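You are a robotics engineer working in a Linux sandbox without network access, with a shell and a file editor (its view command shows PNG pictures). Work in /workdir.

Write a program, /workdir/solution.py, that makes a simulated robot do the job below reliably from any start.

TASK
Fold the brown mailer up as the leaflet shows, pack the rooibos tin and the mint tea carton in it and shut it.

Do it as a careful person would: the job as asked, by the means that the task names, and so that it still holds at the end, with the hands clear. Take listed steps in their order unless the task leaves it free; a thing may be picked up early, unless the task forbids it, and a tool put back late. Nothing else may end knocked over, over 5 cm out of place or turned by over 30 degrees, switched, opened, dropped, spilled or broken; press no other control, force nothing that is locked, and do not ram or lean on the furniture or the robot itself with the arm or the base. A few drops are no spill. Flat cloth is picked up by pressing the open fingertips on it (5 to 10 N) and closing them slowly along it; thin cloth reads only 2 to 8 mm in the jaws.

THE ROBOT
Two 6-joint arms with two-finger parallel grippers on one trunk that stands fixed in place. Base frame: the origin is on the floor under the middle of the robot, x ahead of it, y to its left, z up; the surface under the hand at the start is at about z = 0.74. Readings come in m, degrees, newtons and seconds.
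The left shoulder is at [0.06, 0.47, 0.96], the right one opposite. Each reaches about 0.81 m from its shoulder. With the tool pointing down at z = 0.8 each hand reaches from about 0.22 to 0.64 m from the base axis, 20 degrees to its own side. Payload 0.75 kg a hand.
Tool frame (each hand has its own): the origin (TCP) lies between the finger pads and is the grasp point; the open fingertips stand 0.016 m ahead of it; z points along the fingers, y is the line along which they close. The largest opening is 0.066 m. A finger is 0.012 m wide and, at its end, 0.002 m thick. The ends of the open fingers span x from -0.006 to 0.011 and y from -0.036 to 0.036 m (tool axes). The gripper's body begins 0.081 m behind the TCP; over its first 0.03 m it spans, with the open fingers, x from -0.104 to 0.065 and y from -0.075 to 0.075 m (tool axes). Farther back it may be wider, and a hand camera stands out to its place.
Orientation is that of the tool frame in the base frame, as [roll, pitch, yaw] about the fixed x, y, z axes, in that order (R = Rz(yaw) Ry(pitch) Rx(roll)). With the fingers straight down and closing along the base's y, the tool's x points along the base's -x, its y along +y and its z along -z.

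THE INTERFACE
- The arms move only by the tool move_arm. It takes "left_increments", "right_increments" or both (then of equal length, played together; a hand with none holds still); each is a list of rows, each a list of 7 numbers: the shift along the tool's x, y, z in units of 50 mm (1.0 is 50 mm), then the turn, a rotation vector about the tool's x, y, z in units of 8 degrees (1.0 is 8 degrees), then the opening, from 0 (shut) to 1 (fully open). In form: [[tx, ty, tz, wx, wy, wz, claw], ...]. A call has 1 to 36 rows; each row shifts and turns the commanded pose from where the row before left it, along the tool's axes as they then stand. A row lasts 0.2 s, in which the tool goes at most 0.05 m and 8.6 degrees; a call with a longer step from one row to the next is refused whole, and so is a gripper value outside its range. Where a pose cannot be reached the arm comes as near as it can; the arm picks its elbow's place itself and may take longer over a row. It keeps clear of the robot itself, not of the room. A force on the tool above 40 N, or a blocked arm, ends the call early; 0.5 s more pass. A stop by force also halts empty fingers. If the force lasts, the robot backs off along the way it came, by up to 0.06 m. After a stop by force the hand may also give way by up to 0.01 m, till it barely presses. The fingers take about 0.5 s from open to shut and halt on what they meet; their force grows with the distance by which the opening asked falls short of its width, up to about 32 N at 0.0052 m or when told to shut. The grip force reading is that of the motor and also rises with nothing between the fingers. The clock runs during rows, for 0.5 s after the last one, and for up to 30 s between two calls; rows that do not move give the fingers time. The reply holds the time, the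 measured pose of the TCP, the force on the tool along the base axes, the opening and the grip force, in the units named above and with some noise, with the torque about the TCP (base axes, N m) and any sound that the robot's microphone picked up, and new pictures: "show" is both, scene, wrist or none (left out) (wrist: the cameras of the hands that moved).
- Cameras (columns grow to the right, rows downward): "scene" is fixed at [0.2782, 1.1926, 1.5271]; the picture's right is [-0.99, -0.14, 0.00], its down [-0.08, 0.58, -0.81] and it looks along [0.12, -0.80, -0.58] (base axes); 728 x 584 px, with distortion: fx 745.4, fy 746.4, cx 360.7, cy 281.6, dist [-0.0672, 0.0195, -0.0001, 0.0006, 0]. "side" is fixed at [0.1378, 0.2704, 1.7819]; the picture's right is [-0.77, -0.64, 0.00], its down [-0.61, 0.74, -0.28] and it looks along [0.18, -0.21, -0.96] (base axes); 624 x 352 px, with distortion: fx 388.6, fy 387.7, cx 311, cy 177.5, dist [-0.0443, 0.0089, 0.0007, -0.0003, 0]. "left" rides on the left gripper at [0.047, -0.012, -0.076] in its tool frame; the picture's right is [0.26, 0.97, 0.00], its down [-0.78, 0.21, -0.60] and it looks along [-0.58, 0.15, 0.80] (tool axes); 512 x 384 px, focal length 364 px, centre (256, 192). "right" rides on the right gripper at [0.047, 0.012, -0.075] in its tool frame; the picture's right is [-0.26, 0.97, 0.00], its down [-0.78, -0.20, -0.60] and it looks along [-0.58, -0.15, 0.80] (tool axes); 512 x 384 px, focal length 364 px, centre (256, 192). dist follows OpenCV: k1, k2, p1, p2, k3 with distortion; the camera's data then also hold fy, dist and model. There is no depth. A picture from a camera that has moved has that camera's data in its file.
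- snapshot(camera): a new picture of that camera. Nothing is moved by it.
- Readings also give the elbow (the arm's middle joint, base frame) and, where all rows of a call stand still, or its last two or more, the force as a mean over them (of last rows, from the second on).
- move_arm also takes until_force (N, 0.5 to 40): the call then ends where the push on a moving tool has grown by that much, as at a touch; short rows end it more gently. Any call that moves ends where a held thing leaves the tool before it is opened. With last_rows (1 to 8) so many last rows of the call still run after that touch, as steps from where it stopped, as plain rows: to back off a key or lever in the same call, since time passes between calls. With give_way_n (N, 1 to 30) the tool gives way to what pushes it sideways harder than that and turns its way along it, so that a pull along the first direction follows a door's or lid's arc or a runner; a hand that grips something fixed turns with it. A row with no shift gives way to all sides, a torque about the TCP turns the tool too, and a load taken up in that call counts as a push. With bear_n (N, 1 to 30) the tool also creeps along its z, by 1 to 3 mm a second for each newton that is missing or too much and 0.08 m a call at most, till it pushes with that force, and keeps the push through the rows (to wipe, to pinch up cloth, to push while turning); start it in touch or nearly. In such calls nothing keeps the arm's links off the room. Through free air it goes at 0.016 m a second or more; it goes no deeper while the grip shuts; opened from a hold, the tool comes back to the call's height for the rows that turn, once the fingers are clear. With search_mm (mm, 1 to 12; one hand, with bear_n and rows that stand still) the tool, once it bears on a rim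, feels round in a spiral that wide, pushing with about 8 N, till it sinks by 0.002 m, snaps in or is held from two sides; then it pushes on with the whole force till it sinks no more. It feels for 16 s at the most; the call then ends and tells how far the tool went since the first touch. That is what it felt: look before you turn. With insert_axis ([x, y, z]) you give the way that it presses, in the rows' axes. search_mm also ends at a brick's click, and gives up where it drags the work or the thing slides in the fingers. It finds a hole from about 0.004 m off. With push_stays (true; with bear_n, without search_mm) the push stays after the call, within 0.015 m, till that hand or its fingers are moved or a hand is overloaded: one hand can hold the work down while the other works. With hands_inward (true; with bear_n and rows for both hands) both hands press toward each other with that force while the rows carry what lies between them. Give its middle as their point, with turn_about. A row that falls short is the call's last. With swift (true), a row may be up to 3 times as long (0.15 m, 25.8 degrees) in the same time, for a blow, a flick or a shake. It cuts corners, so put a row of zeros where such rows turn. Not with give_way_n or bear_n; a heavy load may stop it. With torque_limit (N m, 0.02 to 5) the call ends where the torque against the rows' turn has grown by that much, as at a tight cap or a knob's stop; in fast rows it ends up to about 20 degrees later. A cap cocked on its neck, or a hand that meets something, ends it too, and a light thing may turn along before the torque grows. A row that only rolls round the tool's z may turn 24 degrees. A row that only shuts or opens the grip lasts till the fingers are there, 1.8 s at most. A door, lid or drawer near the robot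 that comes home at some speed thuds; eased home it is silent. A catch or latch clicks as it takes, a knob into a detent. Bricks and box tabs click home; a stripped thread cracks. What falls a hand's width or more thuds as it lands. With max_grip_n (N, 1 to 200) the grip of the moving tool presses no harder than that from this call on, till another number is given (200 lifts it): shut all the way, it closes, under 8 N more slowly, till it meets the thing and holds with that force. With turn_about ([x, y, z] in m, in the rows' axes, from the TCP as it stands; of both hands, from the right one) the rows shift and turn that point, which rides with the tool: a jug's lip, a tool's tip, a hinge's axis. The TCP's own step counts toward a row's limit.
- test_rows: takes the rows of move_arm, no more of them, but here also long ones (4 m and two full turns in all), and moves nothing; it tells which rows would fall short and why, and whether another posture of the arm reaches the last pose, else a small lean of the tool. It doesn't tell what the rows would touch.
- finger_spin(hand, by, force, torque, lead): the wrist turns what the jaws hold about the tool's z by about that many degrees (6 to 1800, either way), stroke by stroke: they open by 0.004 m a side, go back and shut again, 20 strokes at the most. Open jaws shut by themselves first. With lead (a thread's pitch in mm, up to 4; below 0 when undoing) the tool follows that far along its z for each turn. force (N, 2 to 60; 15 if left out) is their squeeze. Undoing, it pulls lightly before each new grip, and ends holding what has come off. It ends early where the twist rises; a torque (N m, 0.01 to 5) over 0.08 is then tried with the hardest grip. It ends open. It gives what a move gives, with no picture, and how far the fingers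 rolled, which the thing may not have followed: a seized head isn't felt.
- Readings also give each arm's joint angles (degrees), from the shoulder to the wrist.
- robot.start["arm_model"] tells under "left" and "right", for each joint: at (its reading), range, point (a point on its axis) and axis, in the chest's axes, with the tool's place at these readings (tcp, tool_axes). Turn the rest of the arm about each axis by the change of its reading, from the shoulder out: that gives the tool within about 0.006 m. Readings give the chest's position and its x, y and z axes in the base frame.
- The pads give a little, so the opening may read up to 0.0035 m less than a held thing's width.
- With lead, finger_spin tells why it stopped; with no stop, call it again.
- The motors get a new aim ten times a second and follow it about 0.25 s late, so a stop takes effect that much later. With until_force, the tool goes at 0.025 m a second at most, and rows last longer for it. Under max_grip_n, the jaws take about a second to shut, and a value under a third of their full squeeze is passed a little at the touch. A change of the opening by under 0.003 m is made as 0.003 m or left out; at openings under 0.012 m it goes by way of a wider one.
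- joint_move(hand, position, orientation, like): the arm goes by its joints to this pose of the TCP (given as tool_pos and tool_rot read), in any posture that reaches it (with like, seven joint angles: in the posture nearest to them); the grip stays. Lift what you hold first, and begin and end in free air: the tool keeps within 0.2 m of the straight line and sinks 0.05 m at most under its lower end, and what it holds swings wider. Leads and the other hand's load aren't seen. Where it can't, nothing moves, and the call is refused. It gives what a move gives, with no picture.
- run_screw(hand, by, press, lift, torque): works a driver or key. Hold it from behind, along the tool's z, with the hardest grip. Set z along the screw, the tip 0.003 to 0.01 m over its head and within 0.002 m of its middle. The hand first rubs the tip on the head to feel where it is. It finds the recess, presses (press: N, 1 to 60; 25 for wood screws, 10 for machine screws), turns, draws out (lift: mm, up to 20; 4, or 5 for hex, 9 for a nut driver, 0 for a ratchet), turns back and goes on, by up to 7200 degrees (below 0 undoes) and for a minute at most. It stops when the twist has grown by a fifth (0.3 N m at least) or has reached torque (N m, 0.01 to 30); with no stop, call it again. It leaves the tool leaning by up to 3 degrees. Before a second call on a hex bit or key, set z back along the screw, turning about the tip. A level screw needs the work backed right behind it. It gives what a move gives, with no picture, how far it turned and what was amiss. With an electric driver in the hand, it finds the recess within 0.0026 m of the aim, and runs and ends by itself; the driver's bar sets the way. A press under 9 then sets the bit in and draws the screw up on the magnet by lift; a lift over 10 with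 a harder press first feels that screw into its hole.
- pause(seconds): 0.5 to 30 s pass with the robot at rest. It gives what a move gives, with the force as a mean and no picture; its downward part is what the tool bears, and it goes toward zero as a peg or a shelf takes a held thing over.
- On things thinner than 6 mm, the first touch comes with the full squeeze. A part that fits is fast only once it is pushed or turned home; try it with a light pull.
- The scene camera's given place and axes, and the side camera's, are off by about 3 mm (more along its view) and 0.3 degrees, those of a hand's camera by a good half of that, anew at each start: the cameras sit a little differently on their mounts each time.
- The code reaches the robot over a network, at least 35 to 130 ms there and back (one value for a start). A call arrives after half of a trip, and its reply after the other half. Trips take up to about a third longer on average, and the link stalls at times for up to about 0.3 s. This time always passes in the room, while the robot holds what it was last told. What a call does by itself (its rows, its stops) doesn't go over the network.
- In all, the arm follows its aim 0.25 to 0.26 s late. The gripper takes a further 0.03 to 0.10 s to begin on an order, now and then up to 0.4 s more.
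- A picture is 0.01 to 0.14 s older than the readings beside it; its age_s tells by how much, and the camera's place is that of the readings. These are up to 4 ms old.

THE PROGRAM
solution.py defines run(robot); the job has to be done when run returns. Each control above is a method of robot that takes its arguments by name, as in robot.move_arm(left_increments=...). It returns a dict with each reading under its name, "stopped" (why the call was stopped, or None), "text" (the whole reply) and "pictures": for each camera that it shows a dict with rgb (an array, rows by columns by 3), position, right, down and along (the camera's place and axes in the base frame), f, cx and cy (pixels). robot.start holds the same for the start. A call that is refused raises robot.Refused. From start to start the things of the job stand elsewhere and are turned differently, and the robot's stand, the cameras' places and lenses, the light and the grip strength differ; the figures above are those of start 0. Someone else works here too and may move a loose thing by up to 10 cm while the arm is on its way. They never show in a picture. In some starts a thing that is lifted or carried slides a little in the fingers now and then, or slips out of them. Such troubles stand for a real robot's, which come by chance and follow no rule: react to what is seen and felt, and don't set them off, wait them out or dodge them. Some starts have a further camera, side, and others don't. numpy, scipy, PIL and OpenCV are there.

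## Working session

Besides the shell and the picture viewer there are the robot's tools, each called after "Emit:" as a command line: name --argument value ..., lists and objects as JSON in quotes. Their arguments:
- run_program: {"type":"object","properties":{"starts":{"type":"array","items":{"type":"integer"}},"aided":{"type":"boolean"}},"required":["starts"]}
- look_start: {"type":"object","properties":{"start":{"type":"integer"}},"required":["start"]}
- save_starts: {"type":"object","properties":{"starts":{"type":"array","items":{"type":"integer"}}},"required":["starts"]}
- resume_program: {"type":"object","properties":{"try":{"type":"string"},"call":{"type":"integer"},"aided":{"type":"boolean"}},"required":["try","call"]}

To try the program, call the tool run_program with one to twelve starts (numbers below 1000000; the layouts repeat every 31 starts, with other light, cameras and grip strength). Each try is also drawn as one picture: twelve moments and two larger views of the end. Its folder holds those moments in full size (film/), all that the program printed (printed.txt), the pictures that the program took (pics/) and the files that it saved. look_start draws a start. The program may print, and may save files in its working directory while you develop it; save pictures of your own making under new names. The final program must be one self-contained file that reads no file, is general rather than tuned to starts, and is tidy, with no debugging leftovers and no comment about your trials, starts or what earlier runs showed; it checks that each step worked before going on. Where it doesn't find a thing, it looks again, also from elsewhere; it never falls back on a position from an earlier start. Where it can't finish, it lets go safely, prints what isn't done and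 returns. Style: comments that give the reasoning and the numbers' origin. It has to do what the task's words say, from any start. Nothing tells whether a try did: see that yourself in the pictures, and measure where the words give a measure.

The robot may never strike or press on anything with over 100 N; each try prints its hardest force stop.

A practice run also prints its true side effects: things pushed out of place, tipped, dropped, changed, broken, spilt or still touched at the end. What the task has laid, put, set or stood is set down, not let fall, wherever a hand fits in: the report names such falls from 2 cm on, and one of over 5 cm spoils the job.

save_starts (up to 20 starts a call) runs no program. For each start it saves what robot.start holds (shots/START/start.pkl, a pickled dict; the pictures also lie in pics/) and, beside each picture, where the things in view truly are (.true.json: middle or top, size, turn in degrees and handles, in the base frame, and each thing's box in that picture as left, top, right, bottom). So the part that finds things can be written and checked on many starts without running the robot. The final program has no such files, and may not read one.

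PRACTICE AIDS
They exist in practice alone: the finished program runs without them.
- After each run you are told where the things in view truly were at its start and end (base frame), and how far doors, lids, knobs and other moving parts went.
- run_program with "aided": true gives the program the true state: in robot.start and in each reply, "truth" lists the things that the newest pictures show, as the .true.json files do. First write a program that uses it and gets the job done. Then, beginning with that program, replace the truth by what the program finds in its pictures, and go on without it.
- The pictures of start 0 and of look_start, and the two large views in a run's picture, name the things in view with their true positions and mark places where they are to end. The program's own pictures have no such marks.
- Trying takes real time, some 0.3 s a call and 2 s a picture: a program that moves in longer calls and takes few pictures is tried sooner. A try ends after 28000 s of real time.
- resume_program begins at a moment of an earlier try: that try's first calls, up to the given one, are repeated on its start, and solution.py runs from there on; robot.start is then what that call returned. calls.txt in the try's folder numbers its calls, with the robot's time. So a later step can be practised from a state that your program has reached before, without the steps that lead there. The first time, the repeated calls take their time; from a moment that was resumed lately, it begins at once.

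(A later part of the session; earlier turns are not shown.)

```bash
cd /workdir; cat dev/base.py dev/kin.py dev/card.py dev/ctl.py
```

```text
import numpy as np, cv2, pickle, time
from scipy.spatial.transform import Rotation as Rot
np.set_printoptions(precision=4, suppress=True, linewidth=200)
SIDES=('left','right')
X,Y,Z=np.eye(3)
def pose(p,R=np.eye(3)):
    T=np.eye(4); T[:3,:3]=R; T[:3,3]=p; return T
def unit(v):
    v=np.asarray(v,float); return v/np.linalg.norm(v)
def frame(z,x=None,y=None):
    z=unit(z)
    if x is not None:
        x=unit(np.asarray(x,float)-z*np.dot(x,z)); y=np.cross(z,x)
    else:
        y=unit(np.asarray(y,float)-z*np.dot(y,z)); x=np.cross(y,z)
    return np.array([x,y,z]).T
def rv(axis,deg): return cv2.Rodrigues(unit(axis)*np.radians(deg))[0]
def rotvec(R): return Rot.from_matrix(R).as_rotvec()
DOWN=frame([0,0,-1],x=[-1,0,0])
def read_pose(r,s): return pose(r[s+'_tool_pos'],Rot.from_euler('xyz',r[s+'_tool_rot'],degrees=True).as_matrix())
def between(A,B,t):
    return pose(A[:3,3]*(1-t)+B[:3,3]*t,A[:3,:3]@cv2.Rodrigues(rotvec(A[:3,:3].T@B[:3,:3])*t)[0])
def gap(A,B):
    return np.linalg.norm(A[:3,3]-B[:3,3]),np.degrees(np.linalg.norm(rotvec(A[:3,:3].T@B[:3,:3])))
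def row(A,B,g):
    D=np.linalg.inv(A)@B
    return [*(D[:3,3]/0.05),*(np.degrees(rotvec(D[:3,:3]))/8),float(g)]
def at(p,R,tip): return pose(np.asarray(p,float)-R@np.asarray(tip,float),R)
def mirror(T):
    M=np.diag([1,-1,1.]); return pose(M@T[:3,3],M@T[:3,:3]@M)
def sided(h,T): return T if h=='left' else mirror(T)
def other(h): return 'right' if h=='left' else 'left'
def tilt(az,deg,yaw):
    """Fingers down, turned by yaw, then leant by deg so that they point toward azimuth az."""
    return rv([np.sin(np.radians(az)),-np.cos(np.radians(az)),0],deg)@rv(Z,yaw)@DOWN
def shifted(T,d): return pose(T[:3,3]+d,T[:3,:3])
class Failed(Exception): pass
class Chain:
    J=[0,1,3,4,5,6]
    def __init__(s,m,chest=(0,0,0.96)):
        s.at=np.radians(np.array(m['at'])[s.J]); s.lim=np.radians(np.array(m['range'])[s.J])
        s.pt=np.array(m['point'])[s.J]+chest; s.ax=np.array([unit(m['axis'][j]) for j in s.J])
        U,_,V=np.linalg.svd(np.array(m['tool_axes']).T)
        s.T0=pose(np.array(m['tcp'])+chest,U@V)
        s.K=np.array([[[0,-a[2],a[1]],[a[2],0,-a[0]],[-a[1],a[0],0]] for a in s.ax]); s.K2=s.K@s.K
    def fk(s,q,full=False):
        d=(q-s.at)[:,None,None]; Rs=np.eye(3)+np.sin(d)*s.K+(1-np.cos(d))*s.K2
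        R=np.eye(3); p=np.zeros(3); P=np.empty((6,3)); A=np.empty((6,3))
        for i in range(6):
            P[i]=R@s.pt[i]+p; A[i]=R@s.ax[i]; R=R@Rs[i]; p=P[i]-R@s.pt[i]
        T=pose(p,R)@s.T0
        if not full: return T
        return T,np.vstack([np.cross(A,T[:3,3]-P).T,A.T]),P
    def ik(s,T,q,n=40):
        q=np.array(q,float)
        for _ in range(n):
            C,J,_=s.fk(q,True)
            e=np.r_[T[:3,3]-C[:3,3],rotvec(T[:3,:3]@C[:3,:3].T)]
            if np.abs(e).max()<1e-6: break
            d=J.T@np.linalg.solve(J@J.T+1e-6*np.eye(6),e)
            q+=d*min(1,0.4/np.abs(d).max())
        return q
    def posture(s,T):
        """Joint angles for a pose with the elbow up and the wrist bent down."""
        w=T[:3,3]-.2*T[:3,2]-s.pt[0]; a=-np.arctan2(w[1],w[0]); q=np.array([a,.5,1.4,0,1.2,0])
        q[5]=min(np.radians(np.arange(-180,180,60)),key=lambda r:gap(s.fk(np.r_[q[:5],r]),T)[1])
        q=s.ik(T,q)
        if q[4]<0: q[3:]=q[3]+np.pi,-q[4],q[5]+np.pi
        return (q+np.pi)%(2*np.pi)-np.pi
    def room(s,q): return np.degrees(np.minimum(q-s.lim[:,0],s.lim[:,1]-q).min())
def read_q(r,h): return np.radians(np.array(r[h+'_joint angles'])[Chain.J])
THICK=0.0028
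def _arc(cx,cy,r,a0,a1,n=5): return [(cx+r*np.cos(a),cy+r*np.sin(a)) for a in np.radians(np.linspace(a0,a1,n))]
def _sym(half): return half+[(x,-y) for x,y in half[::-1]]
def make_panels():
    P={}
    P['base']=(None,None,None,_sym([(-56.5,98.3),(56.5,98.3)]))
    P['front']=('base',(-56.5,0),(0,1),_sym(_arc(-119,0,10,0,90)+[(-119,95),(-56.5,95)]))
    P['back']=('base',(56.5,0),(0,-1),_sym([(56.5,95),(119.5,95)]))
    P['lid']=('back',(119.5,0),(0,-1),_sym([(119.5,88),(229.2,88)]))
    P['tuck']=('lid',(229.2,0),(0,-1),_sym([(229.2,83.3)]+_arc(268,65.3,18,90,0)))
    for n,s in (('L',1),('R',-1)):
        m=lambda pts:[(x,s*y) for x,y in pts]
        ear=[(59,95),(59,142.7),(63,146.6),(101,146.6),(115.6,120.5),(117.5,95)]
        P['fear'+n]=('front',(0,95*s),(s,0),m([(-x,y) for x,y in ear]))
        P['bear'+n]=('back',(0,95*s),(s,0),m(ear))
        P['wing'+n]=('lid',(0,87*s),(s,0),m([(121.7,88),(126,101),(137.5,115.7),(152.5,130),(168.7,141.3),(204.5,141.3),(223,88)]))
        P['outer'+n]=('base',(0,98.3*s),(s,0),m([(-57.5,98.3),(-57.5,161.4),(57.5,161.4),(57.5,98.3)]))
        P['top'+n]=('outer'+n,(0,161.4*s),(s,0),m([(-53.3,161.4),(-53.1,168.1),(53.1,168.1),(53.3,161.4)]))
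        P['inner'+n]=('top'+n,(0,168.1*s),(s,0),m([(-53.1,168.1),(-51,228.6),(-40,228.6),(-38,231.6),(-21,231.6),(-19,228.6),(19,228.6),(21,231.6),(38,231.6),(40,228.6),(51,228.6),(53.1,168.1)]))
    return P
PANELS=make_panels()
SLOTS=[[(x*18,s*89.5),(x*41,s*89.5),(x*41,s*93.5),(x*18,s*93.5)] for x in (1,-1) for s in (1,-1)]
NONE=np.zeros(3); TIP=np.array([.003,0,.0164]); STIFF=np.degrees([2.8,4.6,4.0,1.4,.9,.3])
def lead(chain,q,way):
    """Degrees by which a joint's aim must lead it, going up (+1), down (-1) or standing (0)."""
    _,_,P=chain.fk(q,True); r=np.hypot(*(P[[2,4]]-P[1])[:,:2].T); load=(r[0]*.85+r[1]*1.25)*9.81-6.9
    up=np.array([.17,.75-.15*load,.45,.15,.1,.15]); down=np.array([-.17,-1.58-.25*load,-.48,-.22,-.38,-.12])
    return np.radians((up+down)/2+way*(up-down)/2)
class Arm:
    def __init__(s,name,start,world):
        s.name,s.chain,s.world=name,world.chain[name],world; s.read(start)
        s.cmd=read_pose(start,name); s.q=s.qm.copy(); s.way=np.zeros(6); s.trim=np.zeros(6); s.push=NONE; s.grip=round(s.width/.066,2)
    def read(s,r):
        s.qm=s.chain.ik(read_pose(r,s.name),read_q(r,s.name)); s.width=r[s.name+'_gripper_width']; s.force=np.array(r[s.name+'_contact_force'])
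    @property
    def off(s): return s.world.x[s.world.OFF[s.name]]
    @property
    def now(s): return s.chain.fk(s.qm+s.off)
    @property
    def aim(s): return s.chain.fk(s.q+s.off)
    def last(s,rows): return rows[-1] if rows else (s.q,s.grip,s.push)
    def line(s,targets,grip=None,v=.025,w=6,after=None,push=None):
        """Rows (joint angles, opening, force to exert) along straight lines through the given true poses."""
        out=list(after or []); q,g,F=s.last(out); g=g if grip is None else grip; A=s.chain.fk(q+s.off); q=q+s.off
        targets=targets if isinstance(targets,list) else [targets]
        for B,G in zip(targets,np.broadcast_to(F if push is None else push,(len(targets),3))):
            d,a=gap(A,B); n=max(1,int(np.ceil(max(d/v,a/w,np.linalg.norm(G-F)/5)-1e-6)))
            for k in range(n):
                T=between(A,B,(k+1)/n); q=s.chain.ik(T,q)
                if gap(s.chain.fk(q),T)[0]>2e-4 or s.chain.room(q-s.off)<2: raise Failed(f'{s.name} hand cannot reach {T[:3,3].round(3)} {np.degrees(q).round()}')
                out.append((q-s.off,g,F+(G-F)*(k+1)/n))
            A,F=B,G
        return out
    def swing(s,T,grip=None,v=.04,after=None):
        """Rows to a pose, by even turns of the joints; slower toward the end so that the arm does not overrun."""
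        out=list(after or []); q0,g,_=s.last(out); g=g if grip is None else grip
        q1=s.chain.posture(T)-s.off
        if gap(s.chain.fk(q1+s.off),T)[0]>2e-4 or s.chain.room(q1)<2: raise Failed(f'{s.name} hand cannot reach {T[:3,3].round(3)} {np.degrees(q1).round()}')
        F=[s.chain.fk(q0+(q1-q0)*t) for t in np.linspace(0,1,9)]; n=int(np.ceil(8*max(max(d/v,a/7) for d,a in map(gap,F,F[1:]))))
        steps=np.cumsum([.5]+[1]*max(n-1,0)+[.5,.2]); return out+[(q0+(q1-q0)*t/steps[-1],g,NONE) for t in steps]
    def stay(s,n=1,grip=None,after=None):
        out=list(after or []); q,g,F=s.last(out); return out+[(q,g if grip is None else grip,F)]*n
    def poses(s,rows):
        """The poses to command so that the joints, held back by their friction and their load, pass through the rows."""
        out=[]; there=(s.q if s.push.any() else s.qm).copy(); A=s.cmd
        for q,g,F in rows:
            move=abs(q-there)>np.radians(.08); way=np.where(move,np.sign(q-there),s.way); s.trim[way!=s.way]=0; s.way=way; there[move]=q[move]
            T,J,_=s.chain.fk(q,True); load=J.T@np.r_[F,np.cross(T[:3,:3]@TIP,F)]/STIFF
            B=s.chain.fk(q+lead(s.chain,q,s.way)+s.trim+load); d,a=gap(A,B); n=int(np.ceil(max(d/.049,a/7.9,1e-9)))
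            out.append([(between(A,B,(k+1)/n),g) for k in range(n)]); A=B; s.q,s.grip,s.push=q,g,F
        return out
class Bot:
    def __init__(s,robot):
        s.robot=robot; s.r=robot.start; s.n=0; s.log=[]
        if STATE:
            s.__dict__.update(pickle.loads(STATE)); s.W=World({h:Chain(ARM[h]) for h in SIDES}); s.W.__dict__.update(s.w)
            s.arm={h:Arm(h,s.r,s.W) for h in SIDES}
            for h in SIDES: s.arm[h].__dict__.update(s.a[h])
        else:
            s.W=World({h:Chain(robot.start['arm_model'][h]) for h in SIDES}); s.arm={h:Arm(h,s.r,s.W) for h in SIDES}
        s.left,s.right=s.arm['left'],s.arm['right']
    def took(s,r,tag,hands=()):
        s.r=r; s.n+=1
        for a in s.arm.values(): a.read(r)
        B=inv(s.W.box())
        for h in hands:
            a=s.arm[h]; M=B@a.now; C=B@a.aim
            print(f"#{s.n} {tag} {h[0]}",*(M[:3,3]*1e3).round().astype(int),'e',*((M[:3,3]-C[:3,3])*1e3).round().astype(int),'F',*a.force.round().astype(int),f'w{a.width*1e3:.0f}',(r['stopped'] or '')[:60],end='| ')
        odd={k:v for k,v in r.items() if not k.startswith(('left_','right_','chest')) and k not in ('clock','text','pictures','truth','stopped') and 'allow a turn' not in k}
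        if odd: print('  ODD',odd)
        if r.get('truth') and r['pictures']: print(angles(r))
        elif hands: print()
        s.log.append(dict(tag=tag,r=r,n=s.n)); s.note()
    def note(s):
        s.log[-1]['state']=pickle.dumps(dict(w={k:v for k,v in s.W.__dict__.items() if k!='chain'},a={h:{k:v for k,v in a.__dict__.items() if k not in ('chain','world')} for h,a in s.arm.items()},n=s.n,**{k:v for k,v in s.__dict__.items() if k.startswith('m_')}))
    def run(s,left=None,right=None,tag='',**kw):
        plans={h:list(p) for h,p in (('left',left),('right',right)) if p}; n=max(map(len,plans.values()))
        P={h:s.arm[h].poses(p+[p[-1]]*(n-len(p))) for h,p in plans.items()}; flat={h:[] for h in P}
        for i in range(n):
            m=max(len(P[h][i]) for h in P)
            for h in P: flat[h]+=P[h][i]+[P[h][i][-1]]*(m-len(P[h][i]))
        n=len(next(iter(flat.values())))
        for i in range(0,n,36):
            args=dict(kw)
            if i+36<n: args.pop('show',None)
            for h in P:
                a=s.arm[h]; args[h+'_increments']=rows=[]
                for B,g in flat[h][i:i+36]: rows.append(row(a.cmd,B,g)); a.cmd=B
            r=s.robot.move_arm(**args); s.took(r,tag,P if i+36>=n or r['stopped'] else ())
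            if r['stopped'] or any('out of reach' in k for k in r): raise Failed(f"stopped: {r['stopped']}")
        return r
    def views(s,names=None):
        return [s.W.view(n,p,*((s.arm[n].qm,s.arm[n].width) if n in SIDES else ())) for n,p in s.r['pictures'].items() if names is None or n in names]
    def look(s,names=None,wide=False):
        out=[s.W.look([v],wide) for v in s.views(names)]; print('    look',out,(s.W.x[s.W.BOX]*[1e3,1e3,57.3]).round(1)); s.note(); return out
    def settle(s,hands,tol=.0012,n=3,**kw):
        for _ in range(n):
            P={}
            for h in hands:
                a=s.arm[h]
                if gap(a.now,a.aim)[0]>tol:
                    e=a.q-a.qm; a.trim+=.7*e*(np.sign(e)==a.way); P[h]=a.stay(1)
            if not P: break
            s.run(**P,tag='settle',**kw)
    def calibrate(s):
        W=s.W; V=s.views()
        for v in V:
            if v.name in SIDES: W.mount_from_fingers(v)
        F=[v for v in V if v.name not in SIDES]; W.find_blank(F)
        for v in F: W.look([v])
        for k,(p,az,deg,yaw) in enumerate(CAL):
            B=W.box(); P={h:s.arm[h].stay(2,after=s.arm[h].swing(B@sided(h,pose(p,tilt(az,deg,yaw))),1)) for h in SIDES}
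            s.run(**P,show='wrist',tag='cal'); s.look(wide=k<2)
CAL=[((-.04,.16,.2),0,0,-20),((.02,.17,.13),180,20,-10),((-.04,.14,.09),0,0,10),((.02,.2,.1),-90,20,-20),((-.01,.21,.13),0,0,-75),((.08,.18,.13),0,0,-125)]
```

```bash
cd /workdir; cat dev/sight.py dev/devrun.py dev/mv.py dev/e15.py tools/mk.py tools/env.py tools/clr.py tools/o.sh
```

```text
from scipy.ndimage import map_coordinates
TABLE=0.74
FLAPS=[n for n in PANELS if n!='base']
def sign(h): return 1 if h=='left' else -1
def nudge(T,x): return T@pose(x[:3],cv2.Rodrigues(np.asarray(x[3:6],float))[0])
def apply(T,P): return np.asarray(P,float)@T[:3,:3].T+T[:3,3]
def inv(T): return pose(-T[:3,:3].T@T[:3,3],T[:3,:3].T)
MOUNT={h:pose([.0471,-.0124*sign(h),-.0752],frame([-.5768,.1528*sign(h),.8025],x=[.256*sign(h),.9667,0])) for h in SIDES}
def lens(pic,Q):
    """Pixels (array indices) of points given in the camera's own frame."""
    z=np.maximum(Q[...,2],1e-3); x=Q[...,0]/z; y=Q[...,1]/z
    if 'dist' in pic:
        k1,k2,p1,p2,k3=pic['dist']; r=np.minimum(x*x+y*y,2); g=1+k1*r+k2*r*r+k3*r**3
        x,y=x*g+2*p1*x*y+p2*(r+2*x*x),y*g+p1*(r+2*y*y)+2*p2*x*y
    return np.stack([x*pic['f']+pic['cx']-.5,y*pic.get('fy',pic['f'])+pic['cy']-.5],-1)
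def sample(img,u): return map_coordinates(img,[u[...,1],u[...,0]],order=1,cval=np.nan)
def fold(angles):
    """Pose of every panel (flat card coordinates in m, z = 0 mid-card) in the box frame."""
    T={'base':pose([0,0,THICK/2],np.eye(3))}
    for n,a in zip(FLAPS,angles):
        parent,p,ax,_=PANELS[n]; p=np.array([*p,0])/1e3; R=cv2.Rodrigues(np.array([*ax,0.])*a)[0]
        T[n]=T[parent]@pose(p-R@p,R)
    return T
def chain_of(n): return [] if n=='base' else [n]+chain_of(PANELS[n][0])
OUTLINE={n:np.c_[np.array(v[3],float)/1e3,np.zeros(len(v[3]))] for n,v in PANELS.items()}
def _edges():
    rows=[]
    inside=lambda n,q:cv2.pointPolygonTest(np.float32(PANELS[n][3]),(float(q[0]),float(q[1])),False)>=0
    for k,n in enumerate(PANELS):
        for hole,poly in [(False,PANELS[n][3])]+([(True,s) for s in SLOTS] if n=='base' else []):
            p=np.array(poly,float); turn=np.sign(cv2.contourArea(np.float32(p),True))*(-1 if hole else 1)
            for a,c in zip(p,np.roll(p,-1,0)):
                L=np.linalg.norm(c-a)
                if L<3.5: continue
                t=(c-a)/L; out=np.array([t[1],-t[0]])*turn; m=max(1,int(L/4))
                for u in (np.arange(m)+.5)/m:
                    q=a+u*(c-a); nb=[o for o in PANELS if o!=n and inside(o,q+.7*out)]
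                    crease=-1 if not nb else FLAPS.index(n if PANELS[n][0]==nb[0] else nb[0]) if (PANELS[n][0]==nb[0] or PANELS[nb[0]][0]==n) else -2
                    if crease>-2: rows.append((k,crease,*q/1e3,0,*t,0,*out,0))
    return np.array(rows)
EDGES=_edges()
MOVES=np.array([[f in chain_of(n) for f in FLAPS] for n in PANELS])
def _halfplanes(n):
    p=cv2.convexHull(np.float32(PANELS[n][3]))[:,0].astype(float)/1e3; t=np.roll(p,-1,0)-p; N=np.c_[t[:,1],-t[:,0]]/np.linalg.norm(t,axis=1)[:,None]
    return N,(N*p).sum(1)
SIDES_OF={n:_halfplanes(n) for n in PANELS}
def first_hit(T,eye,P,skip=None,margin=0.):
    """For rays from eye through P: the nearest panel's index (-1: none) and how far along (1 = at P)."""
    best=np.full(len(P),np.inf); which=np.full(len(P),-1)
    for k,n in enumerate(PANELS):
        I=inv(T[n]); e=apply(I,eye); d=apply(I,P)-e; N,c=SIDES_OF[n]
        t=(np.sign(e[2])*THICK/2-e[2])/np.where(abs(d[:,2])<1e-9,1e-9,d[:,2])
        ok=(t>0)&(t<best)&(((e[:2]+t[:,None]*d[:,:2])@N.T-c).max(1)<margin)
        if skip is not None: ok&=skip!=k
        best[ok]=t[ok]; which[ok]=k
    return which,best
FINGER=np.array([[(-1.7,33,16.4),(7.8,33,16.4)],[(-1.7,33,16.4),(-18.2,37.5,-30)],[(7.8,36.3,16.4),(17.4,55.6,-30)]])/1e3
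class View:
    """One picture, with the joint angles it was taken at and its colours made ready."""
    def __init__(s,name,pic,q=None,width=None):
        s.name,s.pic,s.q,s.width=name,pic,q,width
        L=np.log(cv2.GaussianBlur(pic['rgb'].astype(np.float32),(0,0),0.7)+4)
        s.light=L[...,1]; s.red=L[...,0]-L[...,1]; s.blue=L[...,2]-L[...,1]
        s.soft=cv2.GaussianBlur(np.dstack([s.red,s.blue]),(0,0),1.0)
    def balance(s,table):
        """Labels: +1 card, -1 table, 0 anything else."""
        r,b=s.soft[...,0]-table[0],s.soft[...,1]-table[1]
        s.card=(r>.19)&(r<.6)&(b<-.08)&(b>-.6)&(s.light>np.log(30))
        s.green=(abs(r)<.085)&(abs(b)<.07)&(s.light>np.log(40))
        s.label=s.card.astype(np.float32)-s.green
    def table_tint(s):
        m=(s.soft[...,0]<-.02)&(s.soft[...,0]>-.32)&(s.soft[...,0]+s.soft[...,1]<-.18)&(s.soft[...,0]+s.soft[...,1]>-.4)&(s.light>np.log(70))
        return np.median(s.soft[m],0) if m.mean()>.03 else None
class World:
    CAM={'left':slice(6,12),'right':slice(18,24),'scene':slice(24,30),'side':slice(30,36)}
    OFF={'left':slice(0,6),'right':slice(12,18)}
    BOX=slice(36,39); HINGE=slice(39,55); N=55
    def __init__(s,chains):
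        s.chain=chains; s.x=np.zeros(s.N); s.tint={}
        arm=list(np.radians([1.5,1.5,1.5,3,3,3]))+[.0012,.0012,.002]+[.003]*3; fixed=[.003,.003,.006]+[.006]*3
        s.P=np.diag(np.array(arm*2+fixed*2+[.1,.1,.5]+[1e-4]*16)**2)
    def box(s,x=None):
        x=(s.x if x is None else x)[s.BOX]; return pose([x[0],x[1],TABLE],rv([0,0,1],np.degrees(x[2])))
    def panels(s,x=None):
        x=s.x if x is None else x; B=s.box(x); return {n:B@T for n,T in fold(x[s.HINGE]).items()}
    def angle(s,n): return np.degrees(s.x[s.HINGE][FLAPS.index(n)])
    def reset(s,i,sigma,value=None):
        if value is not None: s.x[i]=value
        s.P[i,:]=0; s.P[:,i]=0; s.P[i,i]=sigma**2
    def expect(s,sigma=10,**deg):
        for n,a in deg.items(): s.reset(39+FLAPS.index(n),np.radians(sigma),None if a is None else np.radians(a))
    def loosen(s,m=.005,deg=2):
        i=np.arange(36,39); s.P[i,i]+=np.array([m,m,np.radians(deg)])**2
    def view(s,name,pic,q=None,width=None):
        v=View(name,pic,q,width)
        if name not in s.tint:
            t=v.table_tint()
            if t is not None: s.tint[name]=t
        v.balance(s.tint.get(name,(-.14,-.12))); return v
    def camera(s,v,x=None):
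        x=s.x if x is None else x
        if v.name in SIDES: T=s.chain[v.name].fk(v.q+x[s.OFF[v.name]])@MOUNT[v.name]
        else: T=pose(v.pic['position'],frame(v.pic['along'],x=v.pic['right']))
        return nudge(T,x[s.CAM[v.name]])
    def hand_mask(s,v,scale=1,grow=8):
        """Where the camera's own fingers are in its picture."""
        H,W=v.light.shape; m=np.zeros((H//scale,W//scale),np.uint8)
        if v.name in SIDES:
            I=inv(nudge(MOUNT[v.name],s.x[s.CAM[v.name]])); p=np.vstack([FINGER.reshape(-1,3),[[.023,.038,-.055],[-.027,.04,-.055],[.023,.066,-.055]]])
            for k in (1,-1):
                u=lens(v.pic,apply(I,(p-[0,.033-v.width/2,0])*[1,k,1])); u=cv2.convexHull(np.int32(u/scale))
                cv2.fillPoly(m,[u],1); cv2.polylines(m,[u],True,1,max(1,2*grow//scale))
        return m>0
    def silhouette(s,v,x,scale):
        H,W=v.light.shape; m=np.zeros((H//scale,W//scale),np.uint8); I=inv(s.camera(v,x))
        for n,T in s.panels(x).items():
            Q=apply(I@T,OUTLINE[n])
            if Q[:,2].max()>.02:
                Q[:,2]=np.maximum(Q[:,2],.02); cv2.fillPoly(m,[np.int32(((lens(v.pic,Q)+.5)/scale-.5)*8)],1,8,3)
        return m
    def coarse(s,views,rounds=8,n=100,scale=4):
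        """Cross-entropy search within the present uncertainty for the best cover of the card-coloured pixels."""
        labels=[cv2.resize(v.label,None,fx=1/scale,fy=1/scale,interpolation=cv2.INTER_AREA)*~s.hand_mask(v,scale) for v in views]
        L=np.linalg.cholesky(s.P+1e-14*np.eye(s.N)); rng=np.random.default_rng(0)
        J=np.vstack([s.jacobian(v,s.x,*s.edges(v,s.x,False)[:4]) for v in views])@L
        _,sv,V=np.linalg.svd(J/np.sqrt(max(len(J),1)),full_matrices=False); V=V[sv>1.5]
        if not len(V): return s.x.copy()
        A=L@V.T; score=lambda y:sum((s.silhouette(v,s.x+A@y,scale)*l).sum() for v,l in zip(views,labels))-8*y@y
        mean=np.zeros(len(V)); C=np.eye(len(V))*1.5; best=(score(mean),mean)
        for _ in range(rounds):
            Y=rng.multivariate_normal(mean,C,n); f=np.array([score(y) for y in Y]); top=Y[np.argsort(-f)[:n//8]]
            if f.max()>best[0]: best=(f.max(),top[0])
            C=.35*C+.65*(top-top.mean(0)).T@(top-top.mean(0))/len(top)+.3*np.outer(top.mean(0)-mean,top.mean(0)-mean); mean=top.mean(0)
        return s.x+A@(mean if score(mean)>best[0] else best[1])
    def edges(s,v,x,hide=True):
        """The card's edges that the view should show: points, panel, pixel and outward normal in the picture."""
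        C=s.camera(v,x); I=inv(C); T=s.panels(x); eye=C[:3,3]; M=np.array(list(T.values()))
        k=EDGES[:,0].astype(int); crease=EDGES[:,1].astype(int); R=M[k,:3,:3]
        P,t,o=(np.einsum('nij,nj->ni',R,EDGES[:,i:i+3]) for i in (2,5,8)); P+=M[k,:3,3]
        ray=eye-P; ray/=np.linalg.norm(ray,axis=1)[:,None]; facing=(R[:,:,2]*ray).sum(1); P+=R[:,:,2]*(np.sign(facing)*THICK/2)[:,None]
        Q=apply(I,P); u=lens(v.pic,Q); H,W=v.light.shape
        ok=(Q[:,2]>.03)&(u>4).all(1)&(u<[W-5,H-5]).all(1)&(abs(facing)>.17)&((crease<0)|(abs(x[s.HINGE][crease])>.6))
        ok[ok]&=~s.hand_mask(v)[u[ok,1].astype(int),u[ok,0].astype(int)]
        if hide: ok[ok]&=first_hit(T,eye,P[ok],k[ok],-.0005)[1]>1-.004/Q[ok,2]
        P,k,u,t,o=P[ok],k[ok],u[ok],t[ok],o[ok]
        dt=lens(v.pic,apply(I,P+t*1e-4))-u; n=np.c_[dt[:,1],-dt[:,0]]/(np.linalg.norm(dt,axis=1)[:,None]+1e-12)
        n*=np.sign(((lens(v.pic,apply(I,P+o*1e-4))-u)*n).sum(1))[:,None]
        return P,k,u,n,crease[ok]
    def jacobian(s,v,x,P,k,u,n):
        """How far each edge point moves along its normal (pixels) for a change of each unknown."""
        C=s.camera(v,x); Q=apply(inv(C),P); J=np.zeros((len(P),s.N))
        g=np.stack([((lens(v.pic,Q+e*1e-6)-u)*n).sum(1)/1e-6 for e in np.eye(3)],1)@C[:3,:3].T
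        turn=lambda axis,point:(np.cross(axis,P-point)*g).sum(1)
        J[:,s.CAM[v.name]]=-np.c_[g@C[:3,:3],np.stack([turn(a,C[:3,3]) for a in C[:3,:3].T],1)]
        if v.name in SIDES:
            _,A,O=s.chain[v.name].fk(v.q+x[s.OFF[v.name]],True); J[:,s.OFF[v.name]]=-np.stack([turn(a,o) for a,o in zip(A[3:].T,O)],1)
        J[:,s.BOX]=np.c_[g[:,:2],turn([0,0,1],s.box(x)[:3,3])]; T=s.panels(x)
        for i,f in enumerate(FLAPS):
            _,p,ax,_=PANELS[f]; J[:,39+i]=turn(T[f][:3,:3]@[*ax,0],apply(T[f],[p[0]/1e3,p[1]/1e3,0]))*MOVES[k,i]
        return J
    def search(s,v,u,n,reach):
        """Offset along each normal to the place where an even card face ends, and whether one was found."""
        d=np.arange(-reach-4,reach+2.1,.5); q=u[:,None]+d[None,:,None]*n[:,None]; t=np.c_[n[:,1],-n[:,0]][:,None]
        line=lambda img:(sample(img,q-1.5*t)+sample(img,q)+sample(img,q+1.5*t))/3
        L,R,card=line(v.light),line(v.red),line(v.card.astype(np.float32)); i=np.arange(8,len(d)-4); d=d[i]
        g=(abs(L[:,i-2]-L[:,i+2])+2*np.maximum(R[:,i-2]-R[:,i+2],0))*card[:,i-6]*np.exp(-(abs(L[:,i-8]-L[:,i-4])/.12)**2)
        step=np.nan_to_num(np.hypot(L[:,i-1]-L[:,i+1],R[:,i-1]-R[:,i+1])); g=np.nan_to_num(g)
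        peak=np.zeros_like(g,bool); peak[:,1:-1]=(step[:,1:-1]>=step[:,:-2])&(step[:,1:-1]>step[:,2:])
        j=(np.minimum(g,.4)*peak*np.exp(-.5*(d/reach)**2)).argmax(1); r=np.arange(len(j)); ok=peak[r,j]&(g[r,j]>.09); j=np.clip(j,1,len(d)-2)
        a,b,c=step[r,j-1],step[r,j],step[r,j+1]
        return d[j]+.25*np.clip((a-c)/(a-2*b+c-1e-9),-2,2),ok
    def update(s,views,x=None,reaches=(12,7,4,3)):
        """Iterated Kalman update from the edges. Each picture gets its own small pose error, so none is trusted too far."""
        x=(s.x if x is None else x).copy(); m=len(views); N=s.N+6*m; z=np.r_[x,np.zeros(6*m)]; z0=np.r_[s.x,np.zeros(6*m)]
        I0=np.zeros((N,N)); I0[:s.N,:s.N]=np.linalg.inv(s.P); I0[s.N:,s.N:]=np.diag(np.tile([.0004]*3+[.0012]*3,m)**-2.)
        for reach in reaches:
            Js,es,info=[],[],[]
            for i,v in enumerate(views):
                P,k,u,n,_=s.edges(v,z[:s.N]); J=np.zeros((len(P),N)); J[:,:s.N]=s.jacobian(v,z[:s.N],P,k,u,n); J[:,s.N+6*i:s.N+6*i+6]=J[:,s.CAM[v.name]]
                own=J[:,s.N:]@z[s.N:]; e,ok=s.search(v,u+n*own[:,None],n,reach); Js.append(J[ok]); es.append(e[ok]); info.append((k,ok))
            J,e=np.vstack(Js),np.concatenate(es); dz=np.zeros(N); tol=reach/3.5
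            for _ in range(10):
                w=1/(1+((e-J@dz)/tol)**2)**2/max(tol,1.2)**2; A=I0+J.T@(J*w[:,None]); dz=np.linalg.solve(A,J.T@(w*e)-I0@(z-z0))
            z+=dz
        good=abs(e-J@dz)<1.3; k=np.concatenate([k for k,_ in info]); hit=np.concatenate([k[ok] for k,ok in info])[good]
        s.seen={n:((hit==i).sum(),(k==i).sum()) for i,n in enumerate(PANELS)}
        return z[:s.N],np.linalg.inv(A)[:s.N,:s.N],len(hit),len(k)
    def look(s,views,wide=False):
        fits=[s.update(views)]
        if wide or fits[0][2]<.7*fits[0][3]: fits.append(s.update(views,s.coarse(views)))
        x,P,good,total=max(fits,key=lambda f:f[2])
        if good>=max(20,.4*total): s.x,s.P=x,P
        return good,total
    def mount_from_fingers(s,v):
        """The open fingers' edges are fixed to the tool, so they show how the camera sits on it."""
        S=np.concatenate([FINGER+[0,v.width/2-.033,0],(FINGER+[0,v.width/2-.033,0])*[1,-1,1]]); i=s.CAM[v.name]; grey=np.exp(v.light)
        P=(S[:,None,0]+np.linspace(.15,.8,8)[None,:,None]*(S[:,None,1]-S[:,None,0])).reshape(-1,3); t=np.repeat(S[:,1]-S[:,0],8,0)
        mid=np.repeat([[.001,.041,-.005],[.001,-.041,-.005]],24,0)
        pix=lambda m,P:lens(v.pic,apply(inv(nudge(MOUNT[v.name],m)),P))
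        m=s.x[i].copy()
        for reach in (14,5):
            u=pix(m,P); dt=pix(m,P+t*1e-3)-u; n=np.c_[dt[:,1],-dt[:,0]]/np.linalg.norm(dt,axis=1)[:,None]; n*=np.sign(((u-pix(m,mid))*n).sum(1))[:,None]
            d=np.arange(-reach,reach,.25); q=u[:,None]+d[None,:,None]*n[:,None]
            g=np.nan_to_num(sample(grey,q+.7*n[:,None])-sample(grey,q-.7*n[:,None]))*(sample(grey,q-3*n[:,None])<90); ok=g.max(1)>8; e=d[g.argmax(1)][ok]
            J=np.zeros((ok.sum(),s.N)); J[:,i]=np.stack([((pix(m+1e-6*a,P)-u)*n).sum(1)/1e-6 for a in np.eye(6)],1)[ok]
            e=e+J[:,i]@(m-s.x[i]); w=np.ones(len(e))
            for _ in range(6):
                C=np.linalg.inv(np.linalg.inv(s.P)+J.T@(J*w[:,None])/2**2); dx=C@(J.T@(w*e))/2**2; w=1/(1+((e-J@dx)/1.5)**2)**2
            m=s.x[i]+dx[i]
        s.x,s.P=s.x+dx,C
    def plan_view(s,v,z,res):
        X,Y=np.meshgrid(np.arange(-.15,.95,res),np.arange(-.75,.75,res),indexing='ij'); Q=apply(inv(s.camera(v)),np.stack([X,Y,X*0+z],-1))
        u=lens(v.pic,Q).astype(np.float32); u[Q[...,2]<.03]=-9
        return cv2.remap(v.label*~s.hand_mask(v),u[...,0],u[...,1],cv2.INTER_LINEAR)
    def find_blank(s,views,res=.005):
        """Search the whole table for the flat blank; returns the share of its area that fits."""
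        L=sum(s.plan_view(v,TABLE+THICK,res) for v in views).clip(-1,1).astype(np.float32); best=(-1,)
        for yaw in np.arange(-75,76,3):
            m=np.zeros((131,131),np.uint8)
            for p in OUTLINE.values(): cv2.fillPoly(m,[np.int32((p@rv([0,0,1],yaw).T/res+65)[:,1::-1]*8)],1,8,3)
            t=2.*m-cv2.dilate(m,np.ones((13,13),np.uint8)); _,f,_,(j,i)=cv2.minMaxLoc(cv2.matchTemplate(L,np.float32(t),cv2.TM_CCORR))
            best=max(best,(f/abs(t).sum(),-.15+(i+65)*res,-.75+(j+65)*res,np.radians(yaw)))
        for i,a,sg in zip(range(36,39),best[1:],(.015,.015,.06)): s.reset(i,sg,a)
        return best[0]
def short(n): return ''.join(w[0] for w in n.replace('brown mailer ','').split())
TRUE={'front wall':'front','back wall':'back','lid':'lid','lid flap':'tuck','tuck flap':'tuck'}
for _s,_S in (('left','L'),('right','R')): TRUE.update({f'{_s} front ear':'fear'+_S,f'{_s} back ear':'bear'+_S,f'{_s} lid wing':'wing'+_S,f'{_s} outer wall':'outer'+_S,f'{_s} wall top':'top'+_S,f'{_s} inner wall':'inner'+_S})
def true_angles(r): return {TRUE.get(t['name'][13:],t['name']):t['now'] for t in r.get('truth',[]) if 'now' in t and t['name'].startswith('brown')}
def angles(r):
    m={t['name']:t for t in r.get('truth',[])}.get('brown mailer')
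    return (f"T {m['centre'][0]*1e3:.0f} {m['centre'][1]*1e3:.0f} {m['yaw']+90:.0f}{' TILT%d'%m['tilt'] if m['tilt'] else ''} " if m else 'T ')+' '.join(f"{k}={t:.0f}" for k,t in sorted(true_angles(r).items()) if abs(t)>1.5)
import sys, traceback
def run(robot):
    old=sys.stdout; sys.stdout=open('out.txt','w'); b=None
    try: b=Bot(robot); job(b)
    except Exception: traceback.print_exc(file=sys.stdout); print(traceback.format_exc()[-300:],file=old)
    finally:
        if b: pickle.dump(b.log,open('log.pkl','wb'))
        sys.stdout.close(); sys.stdout=old
TIP=np.array([.003,0,.0164])
def PAD(w=.066,k=1): return np.array([.003,k*w/2,.0164])
def cs(a): return np.cos(np.radians(a)),np.sin(np.radians(a))
def card(**deg):
    return fold(np.radians([deg.get(n,deg.get(n[:-1],0)) for n in FLAPS]))
def across(M,up,gam,eps):
    """Tool turn for the left end of a panel M: from outside along the panel (eps off its plane, to the inner side), slanted gam toward its top."""
    u,n=M[:3,0]*up,M[:3,2]; (cg,sg),(ce,se)=cs(gam),cs(eps)
    return frame(-(ce*(cg*M[:3,1]+sg*u)+se*n),y=-n*ce+se*M[:3,1])
def raise_pose(a,y=.087):
    M=card(back=a)['back']; R=across(M,1,np.interp(a,[0,15,60],[0,0,22]),np.interp(a,[0,15,75],[40,40,12]))
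    return at(apply(M,[.098,y,-.0014-(.095-y)*np.tan(np.radians(np.interp(a,[0,15,75],[34,34,6])))]),R,PAD())
def ear_grip(wall,a,w,gam,flip=False,r=.02,u=.04,back=0.,off=0.):
    """Left tool holding an ear by its faces, slanted gam toward the wall's top."""
    k=1 if wall=='back' else -1; n=wall[0]+'ear'; M=card(**{wall:a,n:w})[n+'L']; c,s=cs(gam)
    R=frame(-(c*M[:3,1]+s*k*M[:3,0]),y=M[:3,2]*(1 if flip else -1))
    return at(apply(M,[k*(.0565+u),.095+r,off]),R,TIP+[0,0,back])
def job(b):
    b.calibrate(); L,R=b.left,b.right; B=b.W.box()
    for az,deg,yaw in ((-60,5,-60),(-10,40,0),(-100,40,-90)):
        H=lambda z:at([0,.05,z],tilt(az,deg,yaw),TIP); A={'left':L,'right':R}
        b.run(**{h:a.swing(B@sided(h,shifted(H(.04),Y*.06)),0) for h,a in A.items()})
        for h,a in A.items():
            b.run(**{h:a.line([B@sided(h,H(z)) for z in (.03,.01,.003)],v=.01)},tag='touch')
            print(np.degrees(a.qm).round())
            for f in (10,20,25):
                b.run(**{h:a.stay(4,after=a.line(a.aim,push=-f*Z))},tag=f'F{f}',show='wrist')
                T,J,_=a.chain.fk(a.qm,True); F=-f*Z
                print('     dq',np.degrees(a.qm-a.q).round(2),'ff',np.degrees(J.T@np.r_[F,np.cross(T[:3,:3]@TIP,F)]/STIFF).round(2))
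            b.run(**{h:a.line([a.aim,B@sided(h,H(.02)),B@sided(h,shifted(H(.05),Y*.1))],push=NONE)},tag='up')
# usage: mk.py script[,script..] [try call]  -> solution.py (dev build, optional embedded state for resume)
import sys,pickle,glob
import numpy as np
src=''.join(open(f'/workdir/dev/{f}.py').read()+'\n' for f in ('base','kin','card','sight','ctl','devrun'))
st=None; arm=None
if len(sys.argv)>2:
    R=glob.glob(f'/workdir/runs/{sys.argv[2]}*')[0]
    L=pickle.load(open(R+'/log.pkl','rb')); st=[l for l in L if l.get('n')==int(sys.argv[3])][-1]['state']
    arm=pickle.load(open(f"/workdir/shots/{int(R.split('start')[1].split('_')[0])%31}/start.pkl",'rb'))['arm_model']
open('/workdir/solution.py','w').write(src+f'STATE={st!r}\nARM={arm!r}\n'+''.join(open(f'/workdir/dev/{f}.py').read()+'\n' for f in sys.argv[1].split(',')))
import sys; sys.path.insert(0,'/workdir/tools')
STATE=None
for f in ('base','kin','card','sight','ctl','devrun'): exec(open(f'/workdir/dev/{f}.py').read())
from geo import project,rect,truth,start; from mont import mont; from plot import plot
import glob
def load(run): return pickle.load(open(glob.glob(f'/workdir/runs/{run}*')[0]+'/log.pkl','rb'))
def views_of(W,r,names=None):
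    return [W.view(n,p,*((W.chain[n].ik(read_pose(r,n),read_q(r,n)),r[n+'_gripper_width']) if n in SIDES else ())) for n,p in r['pictures'].items() if names is None or n in names]
def overlay(W,v,zoom=1.5,x=None,gamma=.8):
    im=cv2.resize((255*(v.pic['rgb'][...,::-1]/255.)**gamma).astype(np.uint8),None,fx=zoom,fy=zoom,interpolation=cv2.INTER_CUBIC)
    P,k,u,n,c=W.edges(v,W.x if x is None else x); e,ok=W.search(v,u,n,3)
    for p,g in zip(u,ok&(abs(e)<1.3)): cv2.circle(im,tuple(np.int32(((p+.5)*zoom-.5)*8)),8,(0,255,0) if g else (0,0,255),-1,cv2.LINE_AA,3)
    return im
def world_at(l,st):
    W=World({h:Chain(start(st%31)['arm_model'][h]) for h in SIDES}); W.__dict__.update(pickle.loads(l['state'])['w']); return W
# exec after env.py: clearance of a hand (box frame poses) against card, table, stand, other hand; simple renderer
from scipy.spatial import ConvexHull
def _bx(x,y,z): return np.array([(a,b,c) for a in x for b in y for c in z],float)
def hand_parts(w):
    w=w*500; P={}
    for n,k in (('f+',1),('f-',-1)):
        P[n]=np.vstack([_bx((-1.7,7.8),(w,w+3.3),(16.4,)),_bx((-18.2,17.4),(w+4.5,w+22.6),(-30,)),_bx((-26,24),(w+5,w+32),(-55,-70))])*[1,k,1]
    P['rail']=_bx((-35,27),(-77,77),(-112,-70)); P['motor']=_bx((-35,25),(-25,25),(-215,-112)); P['dummy']=_bx((-112,-35),(-22,22),(-150,-93)); P['cam']=_bx((27,63),(-32,32),(-97,-72))
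    return {n:p/1e3 for n,p in P.items()}
_HC={}
def hand_geo(w):
    k=round(w*1e3)
    if k not in _HC:
        G={}
        for n,p in hand_parts(k/1e3).items():
            H=ConvexHull(p); E={tuple(sorted((s[i],s[i-1]))) for s in H.simplices for i in range(3)}
            pts=np.vstack([np.linspace(p[a],p[b],int(np.linalg.norm(p[a]-p[b])/(.003 if n[0]=='f' else .008))+2) for a,b in E])
            G[n]=(p,np.unique(H.equations.round(6),axis=0),pts,H)
        _HC[k]=G
    return _HC[k]
_PP={n:np.vstack([np.linspace(a,b,int(np.linalg.norm(a-b)/.002)+2) for a,b in zip(p,np.roll(p,-1,0))]) for n,p in OUTLINE.items()}
def state(**deg):
    d=dict(deg)
    for k in list(d):
        if k not in FLAPS:
            for s in 'LR': d.setdefault(k+s,d[k])
    return fold(np.radians([d.get(n,0) for n in FLAPS]))
CH={h:Chain(start(23)['arm_model'][h]) for h in SIDES}
def clear(h,T,w,S,B,oth=None):
    """dict (part,thing)->mm"""
    G=hand_geo(w); out={}; I=inv(T)
    for n,(p,eq,pts,_) in G.items():
        Q=apply(T,pts); out[n,'table']=Q[:,2].min(); A=apply(B,Q)
        out[n,'stand']=np.maximum(A[:,0]-.178,np.maximum(A[:,2]-.833,.783-A[:,2])).min()
        for m,M in S.items():
            q=apply(inv(M),Q); N,c=SIDES_OF[m]; d1=np.hypot(np.maximum((q[:,:2]@N.T-c).max(1),0),np.maximum(abs(q[:,2])-THICK/2,0)).min()
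            e=apply(I@M,_PP[m]); d2=(e@eq[:,:3].T+eq[:,3]).max(1).min()-THICK/2
            ins=(q[:,:2]@N.T-c).max(1)<0
            if d1<.002 and ins.any() and q[ins,2].min()<0<q[ins,2].max(): d1=-min(-q[ins,2].min(),q[ins,2].max())-THICK/2
            out[n,m]=min(d1,d2) if d2<.002 else d1
        if oth is not None:
            J=inv(oth[0]); q=apply(J,Q); out[n,'other']=min((q@e2[:,:3].T+e2[:,3]).max(1).min() for _,e2,_,_ in hand_geo(oth[1]).values())
    return {k:v*1e3 for k,v in out.items()}
def reach(h,T,B):
    q=CH[h].posture(B@T); ok=gap(CH[h].fk(q),B@T)[0]<1e-4
    return (CH[h].room(q) if ok else -99),np.degrees(q).round()
def report(h,T,w,S,B,oth=None,n=5,tag=''):
    c=clear(h,T,w,S,B,oth); r,q=reach(h,T,B)
    print(tag,f'room {r:.0f} q',q.astype(int),' '.join(f'{a}/{m}:{v:.0f}' for (a,m),v in sorted(c.items(),key=lambda t:t[1])[:n]))
def render(S,hands,az=-150,el=30,size=420,span=.5,centre=(0,0,.07),B=None):
    f=-np.array([np.cos(np.radians(el))*np.cos(np.radians(az)),np.cos(np.radians(el))*np.sin(np.radians(az)),np.sin(np.radians(el))]); r=unit(np.cross(f,Z)); d=np.cross(f,r)
    im=np.full((size,size,3),(150,180,150),np.uint8); zb=np.full((size,size),9.); yy,xx=np.mgrid[:size,:size]
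    def poly(P,col,edge=True):
        Q=(P-centre)@np.array([r,d,f]).T; u=Q[:,:2]/span*size+size/2; n=np.cross(Q[1]-Q[0],Q[-1]-Q[0]) if len(P)==3 else np.linalg.svd(Q-Q.mean(0))[2][2]; n=unit(n)
        if abs(n[2])<1e-3: return
        m=np.zeros((size,size),np.uint8); cv2.fillPoly(m,[np.int32(u*8)],1,8,3)
        if edge: cv2.polylines(m,[np.int32(u*8)],True,2,1,8,3)
        z=Q[0,2]-(n[0]*((xx-size/2)*span/size-Q[0,0])+n[1]*((yy-size/2)*span/size-Q[0,1]))/n[2]; z=z.clip(Q[:,2].min(),Q[:,2].max()); k=(m>0)&(z<zb+1e-4)
        im[k]=np.array(col)*(.45+.55*abs(n@unit([.4,-.5,-.75]))); im[k&(m==2)]=(20,30,50); zb[k]=z[k]
    for n,M in S.items(): poly(apply(M,OUTLINE[n]),(110,170,230))
    if B is not None: poly(apply(inv(B),np.array([(.178,-.5,.833),(.178,.5,.833),(0,.5,.833),(0,-.5,.833)])),(90,90,90))
    for (T,w),col in zip(hands,((230,140,120),(120,140,240),(120,240,140))):
        for p,_,_,H in hand_geo(w).values():
            for s in H.simplices: poly(apply(T,p[s]),col,False)
    return im
def sheet(ims,path='/workdir/tmp/v.png',cols=3):
    ims=list(ims)+[ims[0]*0]*(-len(ims)%cols); cv2.imwrite(path,np.vstack([np.hstack(ims[i:i+cols]) for i in range(0,len(ims),cols)]))
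R=$(sh /workdir/tools/last.sh); echo $R; cut -c1-${2:-170} $R/out.txt | tail -n ${1:-70}
```

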